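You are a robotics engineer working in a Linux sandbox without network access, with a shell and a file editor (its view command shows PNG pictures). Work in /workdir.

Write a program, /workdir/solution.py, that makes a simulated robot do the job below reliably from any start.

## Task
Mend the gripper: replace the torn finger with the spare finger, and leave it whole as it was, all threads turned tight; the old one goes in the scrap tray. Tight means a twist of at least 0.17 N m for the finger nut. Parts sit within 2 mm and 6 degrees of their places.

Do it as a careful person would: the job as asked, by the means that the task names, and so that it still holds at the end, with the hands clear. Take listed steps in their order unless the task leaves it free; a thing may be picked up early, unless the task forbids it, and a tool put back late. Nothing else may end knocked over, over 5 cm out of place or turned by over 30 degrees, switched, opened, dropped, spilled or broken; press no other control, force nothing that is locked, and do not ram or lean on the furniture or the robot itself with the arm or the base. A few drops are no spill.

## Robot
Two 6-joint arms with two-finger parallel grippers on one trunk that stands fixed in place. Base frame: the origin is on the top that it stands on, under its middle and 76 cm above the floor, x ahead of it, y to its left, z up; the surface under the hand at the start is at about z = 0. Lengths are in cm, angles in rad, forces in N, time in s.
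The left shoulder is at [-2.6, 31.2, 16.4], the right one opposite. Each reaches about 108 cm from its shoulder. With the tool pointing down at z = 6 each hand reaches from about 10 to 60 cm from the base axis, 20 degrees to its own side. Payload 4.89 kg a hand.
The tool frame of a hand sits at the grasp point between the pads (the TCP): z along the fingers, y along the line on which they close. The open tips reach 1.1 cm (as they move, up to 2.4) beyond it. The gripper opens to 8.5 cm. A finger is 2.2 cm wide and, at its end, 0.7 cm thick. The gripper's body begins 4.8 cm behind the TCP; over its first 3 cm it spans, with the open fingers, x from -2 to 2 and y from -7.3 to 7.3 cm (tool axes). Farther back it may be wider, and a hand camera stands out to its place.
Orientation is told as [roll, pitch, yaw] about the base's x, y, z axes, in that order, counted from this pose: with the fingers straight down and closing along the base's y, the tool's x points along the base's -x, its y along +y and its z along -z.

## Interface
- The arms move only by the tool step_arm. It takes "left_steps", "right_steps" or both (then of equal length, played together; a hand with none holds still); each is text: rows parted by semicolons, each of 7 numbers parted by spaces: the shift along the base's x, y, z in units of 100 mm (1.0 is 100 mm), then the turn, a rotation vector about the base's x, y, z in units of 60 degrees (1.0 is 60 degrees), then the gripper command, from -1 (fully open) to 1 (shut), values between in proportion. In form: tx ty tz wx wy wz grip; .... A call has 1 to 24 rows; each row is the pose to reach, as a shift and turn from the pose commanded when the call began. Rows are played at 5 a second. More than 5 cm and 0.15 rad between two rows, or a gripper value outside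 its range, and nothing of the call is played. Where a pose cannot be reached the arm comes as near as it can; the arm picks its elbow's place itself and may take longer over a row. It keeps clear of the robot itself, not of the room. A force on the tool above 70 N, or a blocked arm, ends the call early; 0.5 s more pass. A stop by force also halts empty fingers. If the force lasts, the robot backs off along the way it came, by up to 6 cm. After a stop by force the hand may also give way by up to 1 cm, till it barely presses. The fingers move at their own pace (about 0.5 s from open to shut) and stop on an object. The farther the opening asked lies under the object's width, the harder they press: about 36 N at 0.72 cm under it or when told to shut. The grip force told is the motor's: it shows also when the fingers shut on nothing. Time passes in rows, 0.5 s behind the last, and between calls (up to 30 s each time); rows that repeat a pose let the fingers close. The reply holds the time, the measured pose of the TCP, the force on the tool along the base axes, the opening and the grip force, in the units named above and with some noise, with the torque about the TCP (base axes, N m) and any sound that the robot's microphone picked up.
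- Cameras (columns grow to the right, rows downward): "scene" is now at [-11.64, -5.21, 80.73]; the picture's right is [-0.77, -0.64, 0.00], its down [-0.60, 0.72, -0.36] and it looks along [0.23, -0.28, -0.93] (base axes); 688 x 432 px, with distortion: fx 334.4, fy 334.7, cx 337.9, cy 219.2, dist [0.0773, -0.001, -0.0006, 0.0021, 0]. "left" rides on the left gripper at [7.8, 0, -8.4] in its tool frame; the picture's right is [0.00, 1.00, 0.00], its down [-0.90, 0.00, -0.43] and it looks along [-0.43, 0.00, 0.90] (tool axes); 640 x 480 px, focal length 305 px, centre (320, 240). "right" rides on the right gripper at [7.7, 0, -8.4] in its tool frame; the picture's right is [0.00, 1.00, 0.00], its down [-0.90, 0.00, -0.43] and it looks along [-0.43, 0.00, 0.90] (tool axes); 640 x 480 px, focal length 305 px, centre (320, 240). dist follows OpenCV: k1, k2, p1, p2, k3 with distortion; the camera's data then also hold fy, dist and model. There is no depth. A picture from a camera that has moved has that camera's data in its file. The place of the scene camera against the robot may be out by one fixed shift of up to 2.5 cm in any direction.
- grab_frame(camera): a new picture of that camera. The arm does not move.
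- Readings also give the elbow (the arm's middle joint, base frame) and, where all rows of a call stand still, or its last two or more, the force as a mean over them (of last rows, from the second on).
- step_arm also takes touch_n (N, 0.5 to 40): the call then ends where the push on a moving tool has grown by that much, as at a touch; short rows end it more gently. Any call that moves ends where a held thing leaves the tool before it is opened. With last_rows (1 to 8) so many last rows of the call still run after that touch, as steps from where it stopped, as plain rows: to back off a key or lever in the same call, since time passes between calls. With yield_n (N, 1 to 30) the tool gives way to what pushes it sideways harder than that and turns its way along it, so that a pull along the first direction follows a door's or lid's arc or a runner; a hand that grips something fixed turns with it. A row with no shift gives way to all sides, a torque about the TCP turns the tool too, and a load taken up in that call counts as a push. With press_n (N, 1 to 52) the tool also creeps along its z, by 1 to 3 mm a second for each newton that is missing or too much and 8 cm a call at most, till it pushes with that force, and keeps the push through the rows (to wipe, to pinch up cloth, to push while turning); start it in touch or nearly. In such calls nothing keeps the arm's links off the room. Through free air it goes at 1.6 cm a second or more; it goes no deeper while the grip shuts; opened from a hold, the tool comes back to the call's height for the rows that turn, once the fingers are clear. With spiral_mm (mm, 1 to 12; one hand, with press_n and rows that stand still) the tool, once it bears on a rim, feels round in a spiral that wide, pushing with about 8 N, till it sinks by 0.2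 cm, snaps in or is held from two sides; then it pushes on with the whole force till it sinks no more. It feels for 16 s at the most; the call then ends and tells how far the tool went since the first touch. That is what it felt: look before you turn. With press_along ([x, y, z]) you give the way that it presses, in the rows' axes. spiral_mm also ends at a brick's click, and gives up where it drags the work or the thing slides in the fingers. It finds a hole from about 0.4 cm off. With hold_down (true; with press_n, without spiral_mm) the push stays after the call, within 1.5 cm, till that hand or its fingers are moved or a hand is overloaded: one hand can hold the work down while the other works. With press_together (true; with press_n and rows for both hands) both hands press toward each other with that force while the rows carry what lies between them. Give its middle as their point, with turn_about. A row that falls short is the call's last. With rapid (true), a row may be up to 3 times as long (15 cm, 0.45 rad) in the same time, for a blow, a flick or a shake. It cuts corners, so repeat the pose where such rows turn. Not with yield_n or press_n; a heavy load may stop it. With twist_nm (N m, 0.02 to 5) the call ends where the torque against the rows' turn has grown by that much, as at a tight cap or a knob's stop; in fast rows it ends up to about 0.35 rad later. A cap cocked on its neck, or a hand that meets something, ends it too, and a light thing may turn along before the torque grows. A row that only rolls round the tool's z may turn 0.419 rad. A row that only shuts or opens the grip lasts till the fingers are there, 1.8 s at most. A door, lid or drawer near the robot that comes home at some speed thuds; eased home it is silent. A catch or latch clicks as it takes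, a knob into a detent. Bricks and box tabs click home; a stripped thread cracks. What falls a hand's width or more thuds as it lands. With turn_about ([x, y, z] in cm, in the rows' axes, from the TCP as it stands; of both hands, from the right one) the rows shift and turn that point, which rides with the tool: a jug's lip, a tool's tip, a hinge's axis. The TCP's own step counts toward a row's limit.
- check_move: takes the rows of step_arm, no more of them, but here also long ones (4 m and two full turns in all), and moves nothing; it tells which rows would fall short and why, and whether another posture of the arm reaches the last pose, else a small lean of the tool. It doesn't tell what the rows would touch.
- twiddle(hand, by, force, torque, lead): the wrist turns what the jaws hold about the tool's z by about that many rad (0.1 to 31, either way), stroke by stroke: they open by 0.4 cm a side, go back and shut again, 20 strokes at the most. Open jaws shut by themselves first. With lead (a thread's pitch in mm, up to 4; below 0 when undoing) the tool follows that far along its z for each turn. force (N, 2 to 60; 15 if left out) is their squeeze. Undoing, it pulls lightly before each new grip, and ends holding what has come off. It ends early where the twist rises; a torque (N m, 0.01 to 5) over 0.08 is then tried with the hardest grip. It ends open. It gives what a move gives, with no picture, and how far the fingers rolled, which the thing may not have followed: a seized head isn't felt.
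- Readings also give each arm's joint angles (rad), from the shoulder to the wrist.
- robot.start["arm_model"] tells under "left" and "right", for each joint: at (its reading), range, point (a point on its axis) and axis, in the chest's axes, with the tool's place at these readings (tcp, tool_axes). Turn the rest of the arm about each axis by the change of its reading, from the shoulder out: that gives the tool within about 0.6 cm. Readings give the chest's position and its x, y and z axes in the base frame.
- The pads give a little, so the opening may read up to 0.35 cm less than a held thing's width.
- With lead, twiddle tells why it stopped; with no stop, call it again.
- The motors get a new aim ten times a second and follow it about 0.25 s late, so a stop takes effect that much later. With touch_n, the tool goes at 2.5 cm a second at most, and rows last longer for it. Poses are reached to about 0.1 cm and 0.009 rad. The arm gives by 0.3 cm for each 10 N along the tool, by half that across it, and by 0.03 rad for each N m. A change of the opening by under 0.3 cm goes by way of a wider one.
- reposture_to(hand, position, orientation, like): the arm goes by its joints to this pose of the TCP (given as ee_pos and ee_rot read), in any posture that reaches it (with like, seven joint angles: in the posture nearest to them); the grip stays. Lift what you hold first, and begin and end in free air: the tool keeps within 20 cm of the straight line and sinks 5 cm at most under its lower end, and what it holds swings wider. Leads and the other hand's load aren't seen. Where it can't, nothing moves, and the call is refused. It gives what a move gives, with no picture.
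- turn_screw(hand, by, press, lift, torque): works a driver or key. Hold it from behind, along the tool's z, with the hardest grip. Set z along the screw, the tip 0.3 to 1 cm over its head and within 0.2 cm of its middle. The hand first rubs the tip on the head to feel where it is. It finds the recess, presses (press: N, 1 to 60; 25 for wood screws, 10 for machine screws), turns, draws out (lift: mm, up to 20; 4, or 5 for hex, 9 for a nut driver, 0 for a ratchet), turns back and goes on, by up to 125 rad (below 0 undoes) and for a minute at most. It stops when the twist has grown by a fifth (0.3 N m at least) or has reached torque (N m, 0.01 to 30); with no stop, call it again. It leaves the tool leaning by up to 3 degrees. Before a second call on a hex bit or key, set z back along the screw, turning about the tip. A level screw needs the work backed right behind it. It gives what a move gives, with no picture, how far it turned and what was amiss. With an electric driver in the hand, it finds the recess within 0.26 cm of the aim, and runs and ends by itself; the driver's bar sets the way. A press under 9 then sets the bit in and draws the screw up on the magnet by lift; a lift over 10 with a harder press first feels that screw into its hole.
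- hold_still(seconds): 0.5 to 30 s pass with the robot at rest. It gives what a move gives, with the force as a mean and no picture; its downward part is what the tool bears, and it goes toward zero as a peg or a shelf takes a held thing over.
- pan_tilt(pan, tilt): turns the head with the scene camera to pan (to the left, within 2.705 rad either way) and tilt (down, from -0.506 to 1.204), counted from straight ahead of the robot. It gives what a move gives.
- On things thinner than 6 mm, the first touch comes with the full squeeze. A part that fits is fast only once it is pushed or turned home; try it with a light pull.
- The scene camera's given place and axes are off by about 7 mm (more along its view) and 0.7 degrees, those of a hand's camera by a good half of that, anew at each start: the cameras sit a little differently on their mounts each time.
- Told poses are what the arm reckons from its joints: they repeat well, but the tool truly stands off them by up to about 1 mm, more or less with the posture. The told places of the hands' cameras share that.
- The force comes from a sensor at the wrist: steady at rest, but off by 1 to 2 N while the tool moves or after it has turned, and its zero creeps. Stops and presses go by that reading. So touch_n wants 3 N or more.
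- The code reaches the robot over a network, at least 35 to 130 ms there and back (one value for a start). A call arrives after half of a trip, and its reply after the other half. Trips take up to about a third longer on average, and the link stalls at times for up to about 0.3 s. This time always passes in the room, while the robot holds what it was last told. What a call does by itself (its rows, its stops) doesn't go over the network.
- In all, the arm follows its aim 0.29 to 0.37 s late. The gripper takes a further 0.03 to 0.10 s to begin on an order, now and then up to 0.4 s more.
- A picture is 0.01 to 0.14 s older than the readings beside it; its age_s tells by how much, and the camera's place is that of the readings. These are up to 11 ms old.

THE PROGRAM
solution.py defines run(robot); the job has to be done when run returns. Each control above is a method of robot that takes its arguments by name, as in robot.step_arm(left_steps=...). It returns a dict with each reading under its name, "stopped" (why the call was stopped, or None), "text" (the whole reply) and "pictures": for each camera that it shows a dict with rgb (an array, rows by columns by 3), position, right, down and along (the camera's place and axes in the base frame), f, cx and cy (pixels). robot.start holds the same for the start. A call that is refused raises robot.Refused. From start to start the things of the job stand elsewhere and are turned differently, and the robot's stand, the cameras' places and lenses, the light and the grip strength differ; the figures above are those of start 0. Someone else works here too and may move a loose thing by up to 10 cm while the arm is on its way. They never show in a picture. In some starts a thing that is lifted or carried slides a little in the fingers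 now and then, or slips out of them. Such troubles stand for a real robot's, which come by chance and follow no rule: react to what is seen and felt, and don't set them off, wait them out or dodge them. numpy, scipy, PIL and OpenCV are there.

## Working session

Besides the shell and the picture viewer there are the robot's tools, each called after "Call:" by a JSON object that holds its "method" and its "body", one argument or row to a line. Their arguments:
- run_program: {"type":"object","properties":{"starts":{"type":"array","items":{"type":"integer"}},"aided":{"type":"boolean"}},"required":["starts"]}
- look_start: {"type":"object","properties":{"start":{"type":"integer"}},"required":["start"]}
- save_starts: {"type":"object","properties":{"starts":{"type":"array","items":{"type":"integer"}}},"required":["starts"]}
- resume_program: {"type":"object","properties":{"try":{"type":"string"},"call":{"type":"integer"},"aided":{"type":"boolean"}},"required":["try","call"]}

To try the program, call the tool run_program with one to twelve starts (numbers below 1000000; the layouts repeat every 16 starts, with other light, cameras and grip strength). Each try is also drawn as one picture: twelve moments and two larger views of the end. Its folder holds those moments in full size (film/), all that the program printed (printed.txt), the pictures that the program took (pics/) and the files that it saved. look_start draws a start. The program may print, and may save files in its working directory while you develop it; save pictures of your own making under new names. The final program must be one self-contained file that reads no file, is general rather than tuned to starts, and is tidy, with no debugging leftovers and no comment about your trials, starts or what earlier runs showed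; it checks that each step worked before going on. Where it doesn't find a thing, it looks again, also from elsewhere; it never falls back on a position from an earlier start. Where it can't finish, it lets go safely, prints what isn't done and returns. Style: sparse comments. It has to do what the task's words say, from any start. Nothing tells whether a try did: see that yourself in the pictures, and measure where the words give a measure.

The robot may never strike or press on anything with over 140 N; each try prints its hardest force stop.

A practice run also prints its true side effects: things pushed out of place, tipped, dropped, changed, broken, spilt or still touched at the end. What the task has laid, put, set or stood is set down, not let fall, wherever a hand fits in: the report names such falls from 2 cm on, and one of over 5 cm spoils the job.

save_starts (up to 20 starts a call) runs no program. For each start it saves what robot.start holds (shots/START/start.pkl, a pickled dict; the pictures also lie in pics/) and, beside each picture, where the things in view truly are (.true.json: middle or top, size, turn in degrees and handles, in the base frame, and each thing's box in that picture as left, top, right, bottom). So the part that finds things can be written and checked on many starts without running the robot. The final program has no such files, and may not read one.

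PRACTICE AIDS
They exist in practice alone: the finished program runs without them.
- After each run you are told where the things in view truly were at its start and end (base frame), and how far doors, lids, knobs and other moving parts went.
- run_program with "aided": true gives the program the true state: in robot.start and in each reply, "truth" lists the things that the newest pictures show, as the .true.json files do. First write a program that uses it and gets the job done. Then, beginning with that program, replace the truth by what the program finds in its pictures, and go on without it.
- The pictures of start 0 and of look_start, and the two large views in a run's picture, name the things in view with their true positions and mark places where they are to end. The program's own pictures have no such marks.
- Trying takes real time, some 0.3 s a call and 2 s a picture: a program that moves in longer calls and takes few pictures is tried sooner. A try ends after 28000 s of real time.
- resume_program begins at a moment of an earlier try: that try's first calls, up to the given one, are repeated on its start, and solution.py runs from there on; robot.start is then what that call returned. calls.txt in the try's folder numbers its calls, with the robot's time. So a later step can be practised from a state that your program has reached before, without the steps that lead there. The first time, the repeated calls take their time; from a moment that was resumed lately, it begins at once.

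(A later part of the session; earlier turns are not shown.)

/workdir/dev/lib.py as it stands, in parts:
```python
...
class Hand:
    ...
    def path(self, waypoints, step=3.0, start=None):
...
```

```bash
cd /workdir && ls runs | tail -15 && cmp solution.py dev/final_v1.py && echo same && wc -l solution.py && ls runs/030_start408 runs/030_start414
```

```text
027_start309
027_start310
027_start311
028_start305
029_start305
030_start408
030_start409
030_start410
030_start411
030_start412
030_start413
030_start414
030_start415
030_start416
030_start417
same
1647 solution.py
runs/030_start408:
calls.txt
film
film.png
pics
printed.txt
solution.py

runs/030_start414:
calls.txt
film
film.png
pics
printed.txt
solution.py
```

View /workdir/runs/030_start408/film.png

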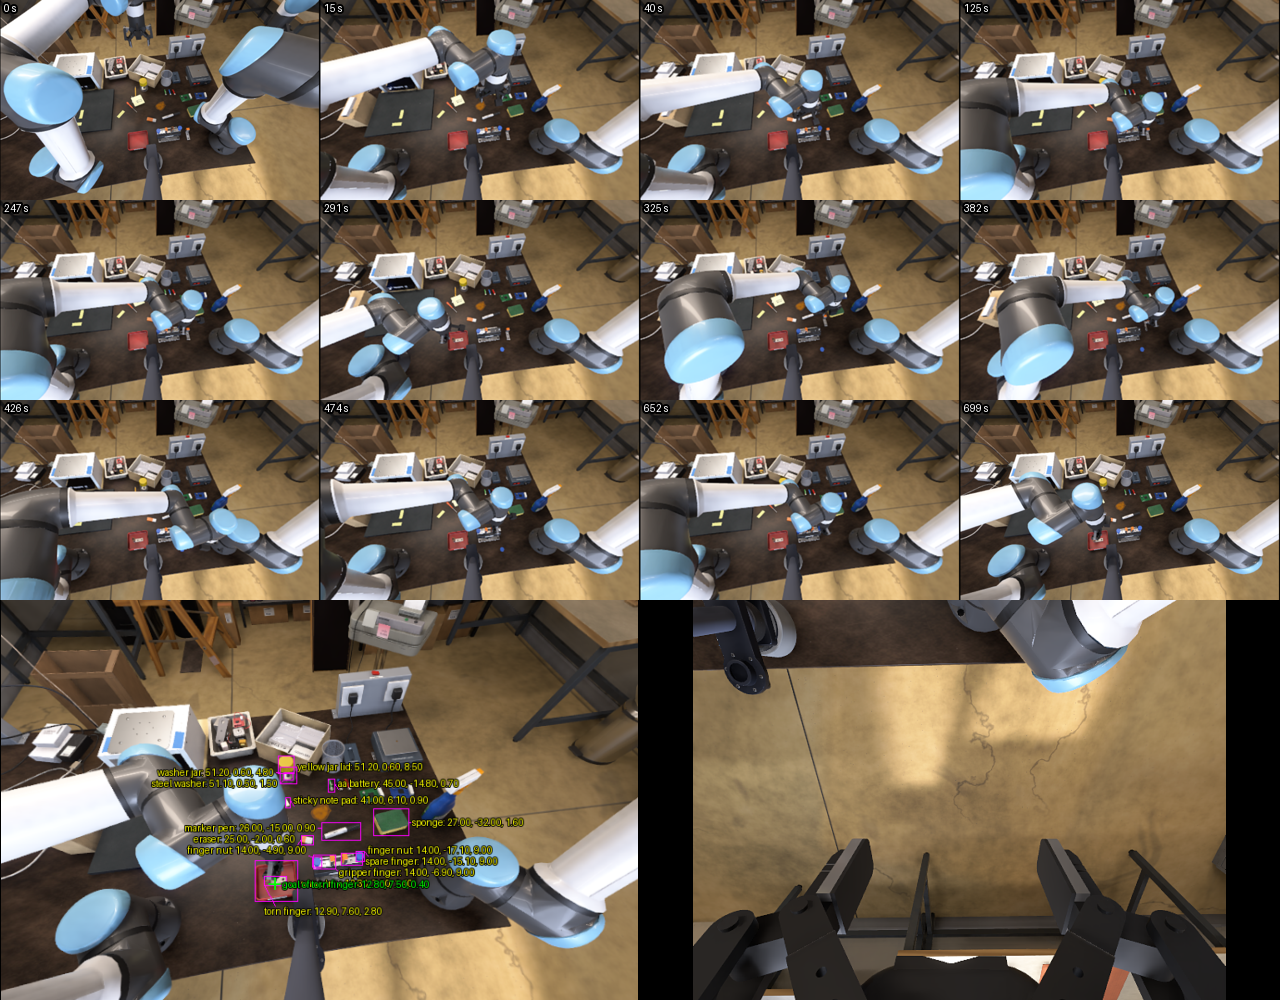

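```bash
cd /workdir && head -c 1500 runs/030_start408/calls.txt; echo; for s in 408 409 410 411 412 413 414 415 416 417; do echo "$s: $(wc -l < runs/030_start$s/calls.txt) lines; $(grep -ciE 'left the|slip|thud|drop' runs/030_start$s/calls.txt) hits"; done
```

```text
1 2.1 s step_arm
2 4.2 s step_arm
3 9.6 s step_arm
4 10.9 s step_arm
5 10.9 s check_move
6 14.5 s step_arm
7 14.5 s grab_frame
8 14.6 s check_move
9 18.4 s step_arm
10 18.4 s grab_frame
11 18.5 s check_move
12 22.0 s step_arm
13 22.1 s grab_frame
14 22.2 s check_move
15 25.1 s step_arm
16 25.1 s grab_frame
17 25.3 s check_move
18 30.0 s step_arm
19 30.1 s grab_frame
20 40.1 s check_move
21 43.2 s step_arm
22 43.3 s grab_frame
23 43.5 s check_move
24 44.6 s step_arm
25 44.7 s grab_frame
26 44.8 s check_move
27 46.2 s step_arm
28 49.1 s step_arm
29 51.0 s step_arm
30 51.1 s grab_frame
31 125.4 s twiddle
32 200.5 s twiddle
33 246.9 s twiddle
34 248.8 s step_arm
35 248.9 s grab_frame
36 249.7 s check_move
37 249.8 s check_move
38 249.8 s check_move
39 252.0 s step_arm
40 252.0 s grab_frame
41 254.8 s step_arm
42 257.7 s step_arm
43 259.6 s step_arm
44 261.1 s step_arm
45 261.2 s check_move
46 263.9 s step_arm
47 266.9 s step_arm
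48 268.9 s step_arm
49 268.9 s grab_frame
50 271.4 s step_arm
51 271.4 s check_move
52 271.6 s check_move
53 275.3 s step_arm
54 275.3 s grab_frame
55 277.6 s step_arm
56 280.3 s step_arm
57 282.2 s step_arm
58 283.7 s step_arm
59 283.8 s check_move
60 285.3 s step_arm
61 285.4 s grab_frame
62 285.6 s check_move
63 286.7 s step_arm
64 286.7 s grab_frame
65 290.6 s check_move
66 293.7 s step_arm
67 293.7 s grab_frame
68 299.5 s check_move
69 299.6 s check_move
70 304.9 s step_arm
71 308.4 s step_arm
72 308.5 s grab_frame
73 311.5 s step_arm
74 313.4 s step
408: 273 lines; 0 hits
409: 151 lines; 0 hits
410: 155 lines; 0 hits
411: 170 lines; 0 hits
412: 182 lines; 0 hits
413: 177 lines; 0 hits
414: 224 lines; 0 hits
415: 158 lines; 0 hits
416: 155 lines; 0 hits
417: 156 lines; 0 hits
```

View /workdir/runs/030_start414/film.png

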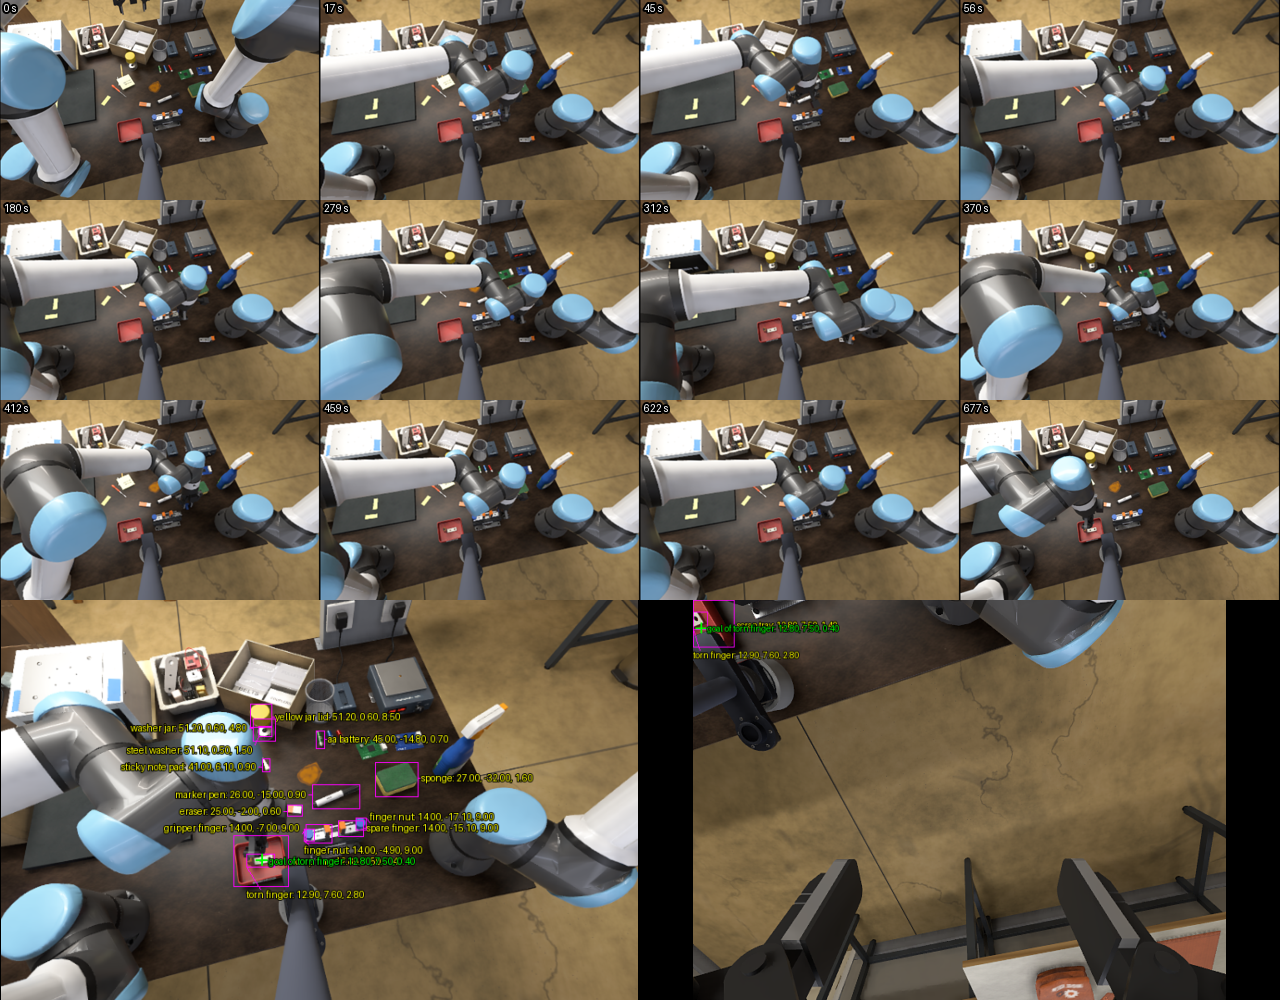

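```bash
cd /workdir && cat > /tmp/sheet.py <<'E'
import sys,glob,os
from PIL import Image,ImageDraw
d=sys.argv[1]; out=sys.argv[2]
fs=sorted(glob.glob(d+'/pics/*_left.png')) or sorted(glob.glob(d+'/pics/*.png'))
if not fs: fs=sorted(glob.glob(d+'/pics/*.jpg'))
a,b=(int(sys.argv[3]),int(sys.argv[4])) if len(sys.argv)>3 else (0,len(fs))
print(len(fs))
fs=fs[a:b]
W,H=256,192; n=6
rows=(len(fs)+n-1)//n
S=Image.new('RGB',(W*n,H*rows))
for i,f in enumerate(fs):
    im=Image.open(f).convert('RGB').resize((W,H))
    ImageDraw.Draw(im).text((2,2),os.path.basename(f),fill=(255,255,0))
    S.paste(im,((i%n)*W,(i//n)*H))
S.save(out)
E
python3 /tmp/sheet.py runs/030_start408 /tmp/s408.png; python3 /tmp/sheet.py runs/030_start414 /tmp/s414.png; for s in 409 410 411 412 413 415 416 417; do echo $s $(ls runs/030_start$s/pics | grep -c 'png'); done
```

```text
46
44
409 31
410 32
411 35
412 35
413 37
415 31
416 31
417 31
```

View /tmp/s408.png

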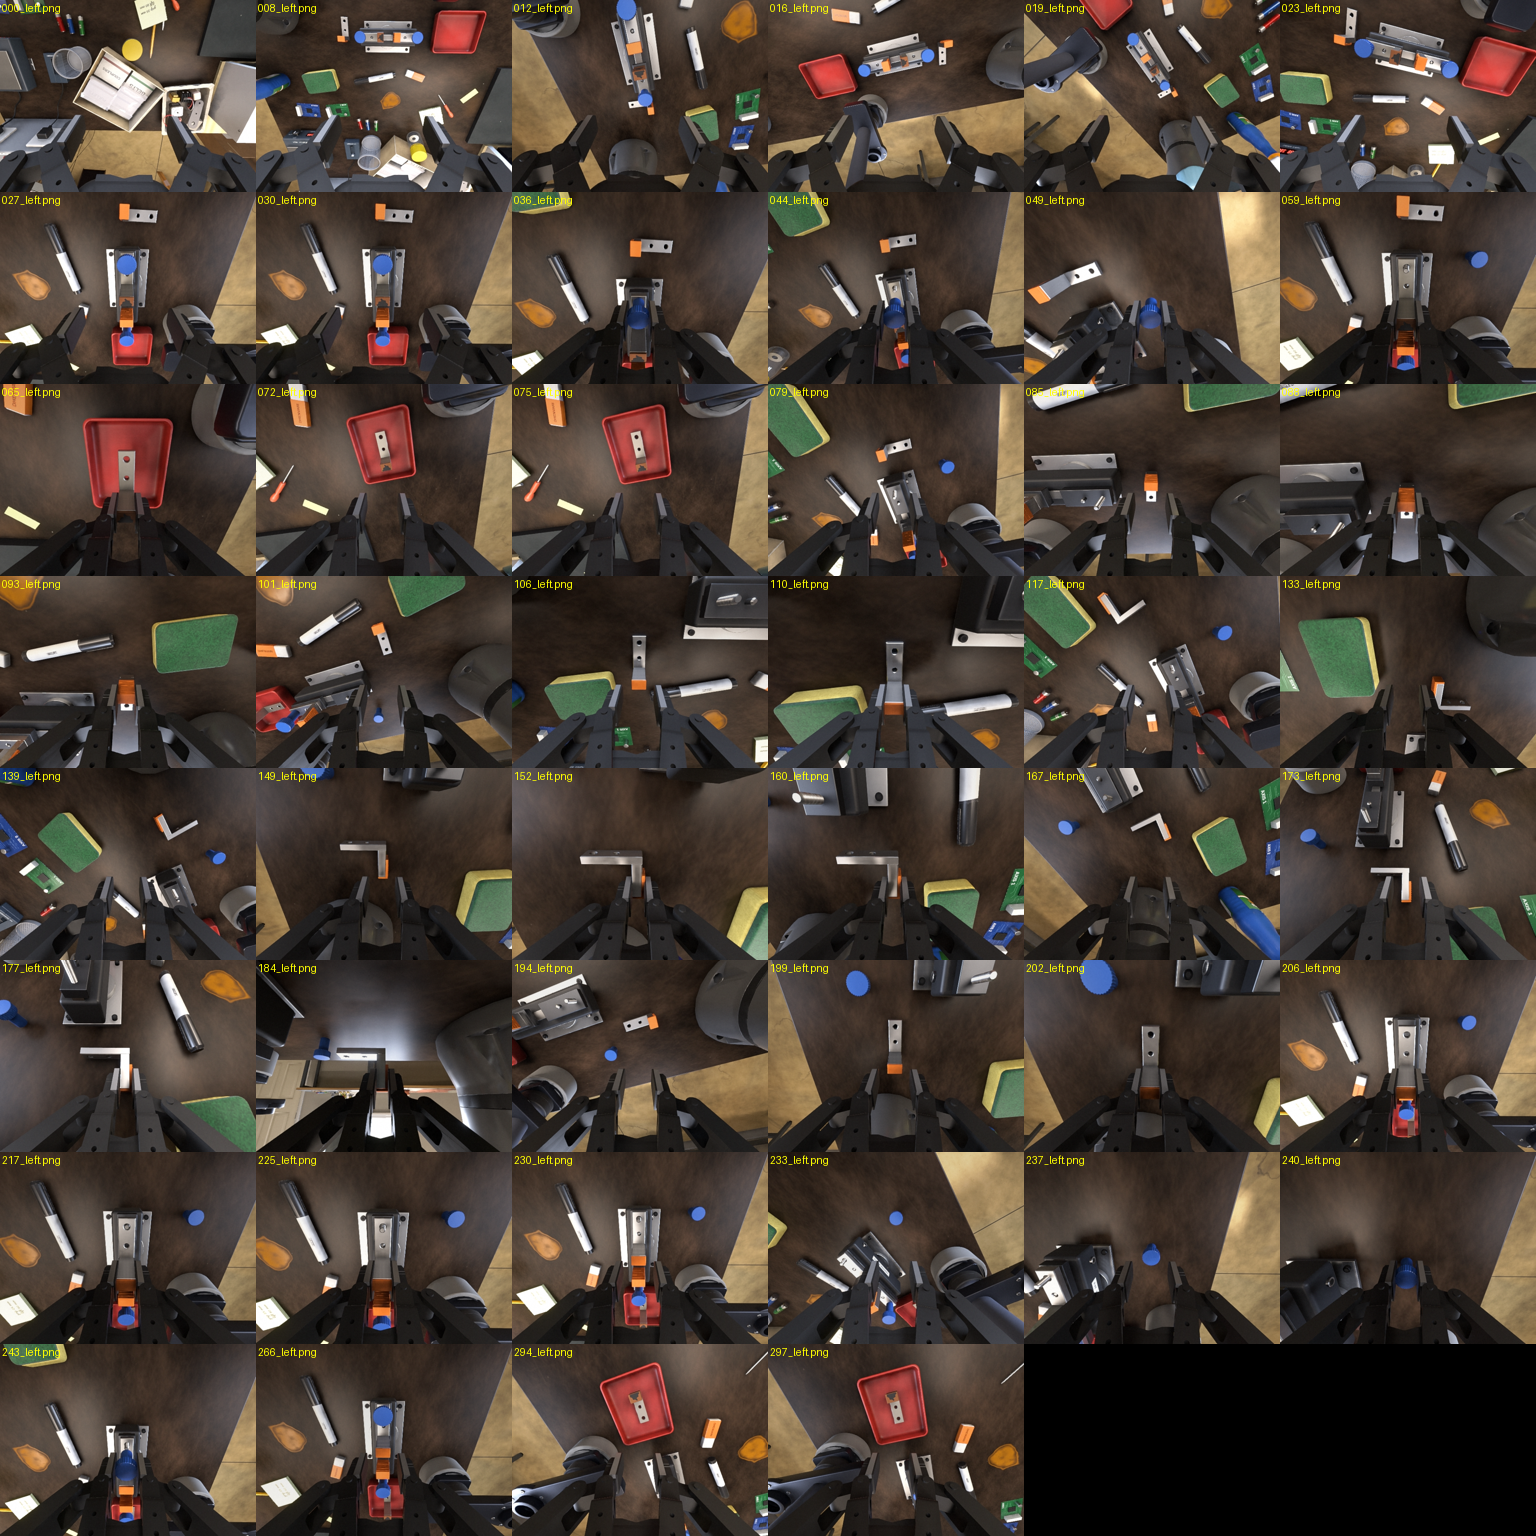

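View /tmp/s414.png

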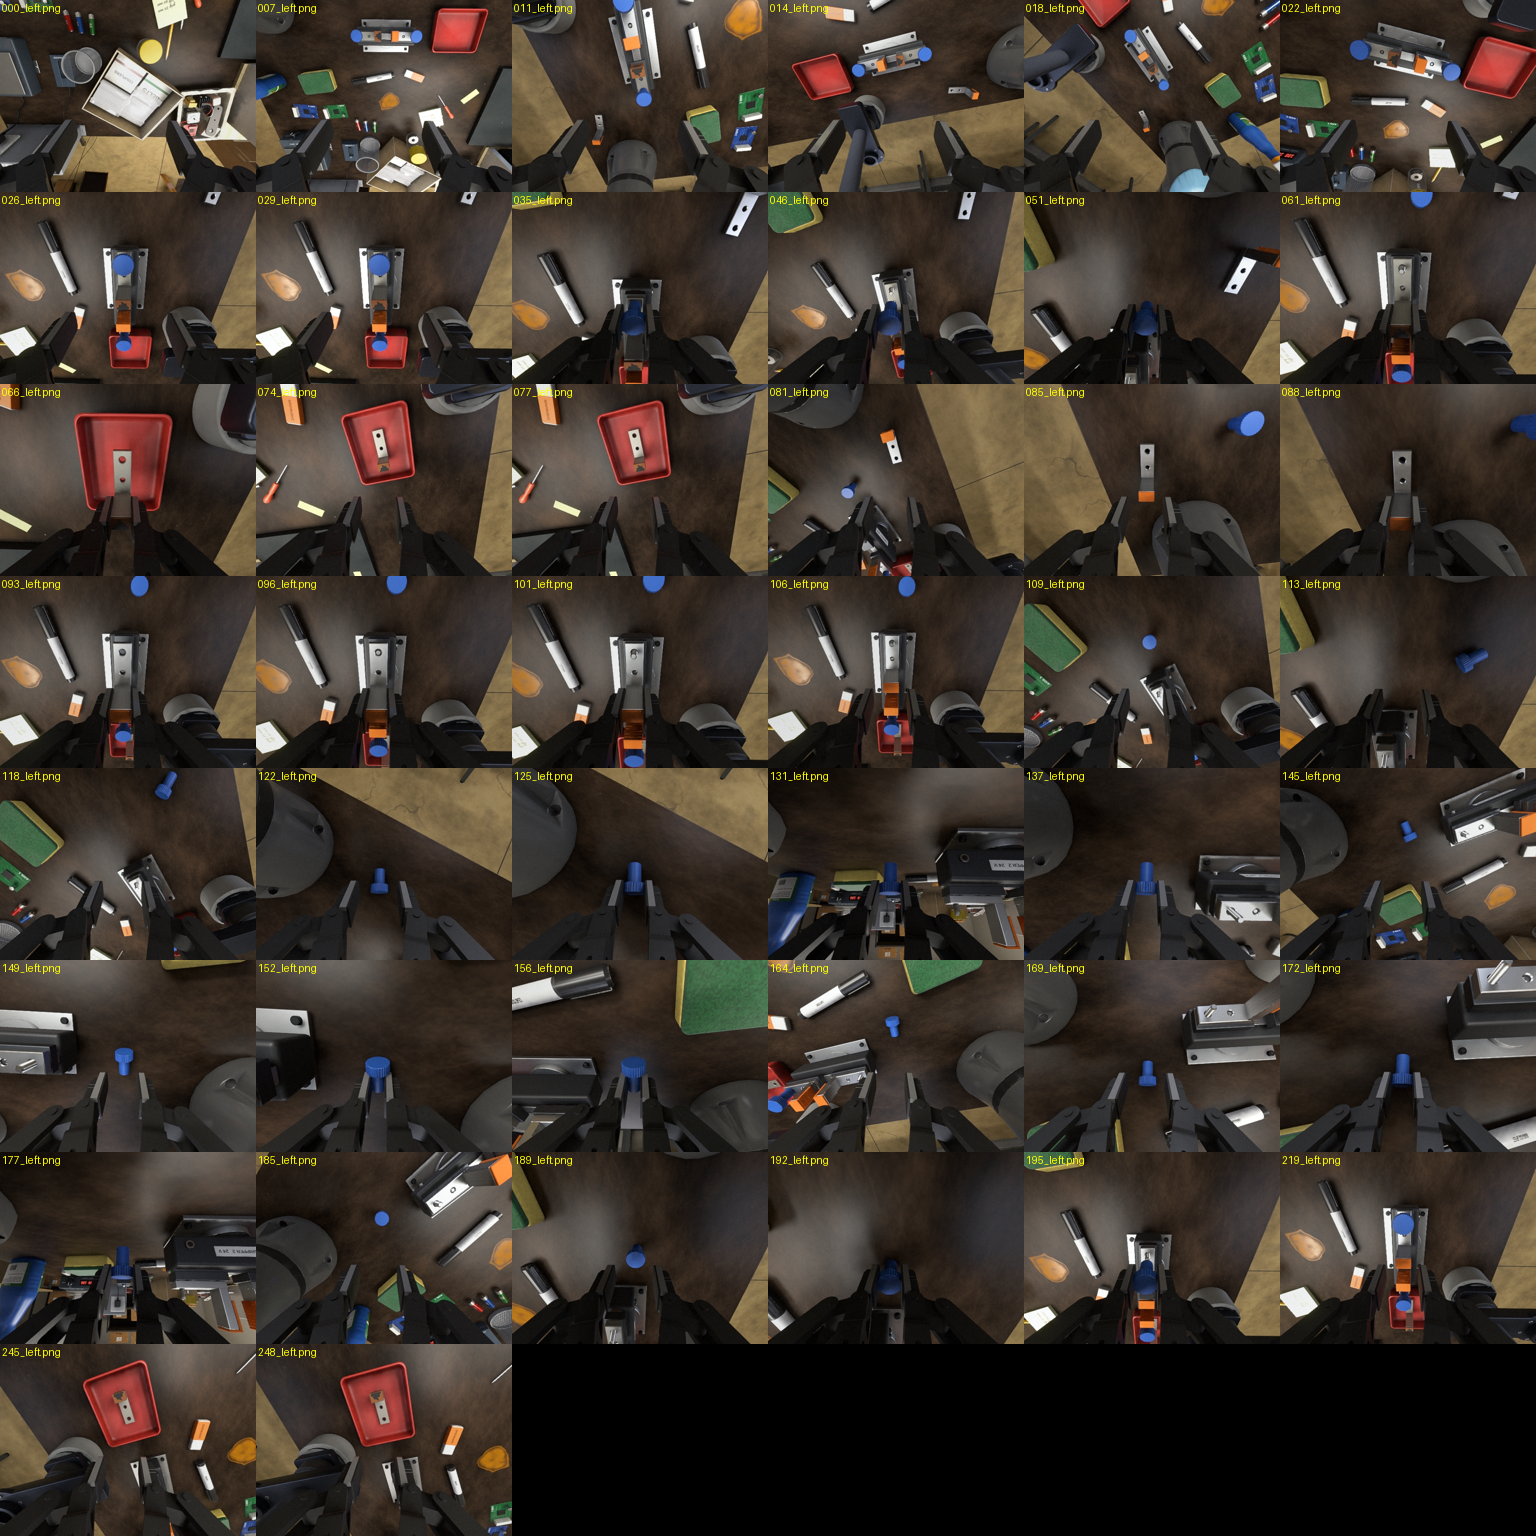

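```bash
cd /workdir && for s in 411 412 413; do python3 /tmp/sheet.py runs/030_start$s /tmp/s$s.png 8 34; done; python3 - <<'E'
from PIL import Image
ims=[Image.open(f'/tmp/s{s}.png') for s in (411,412,413)]
for s,im in zip((411,412,413),ims): print(im.size)
E
```

```text
33
33
35
(1536, 960)
(1536, 960)
(1536, 960)
```

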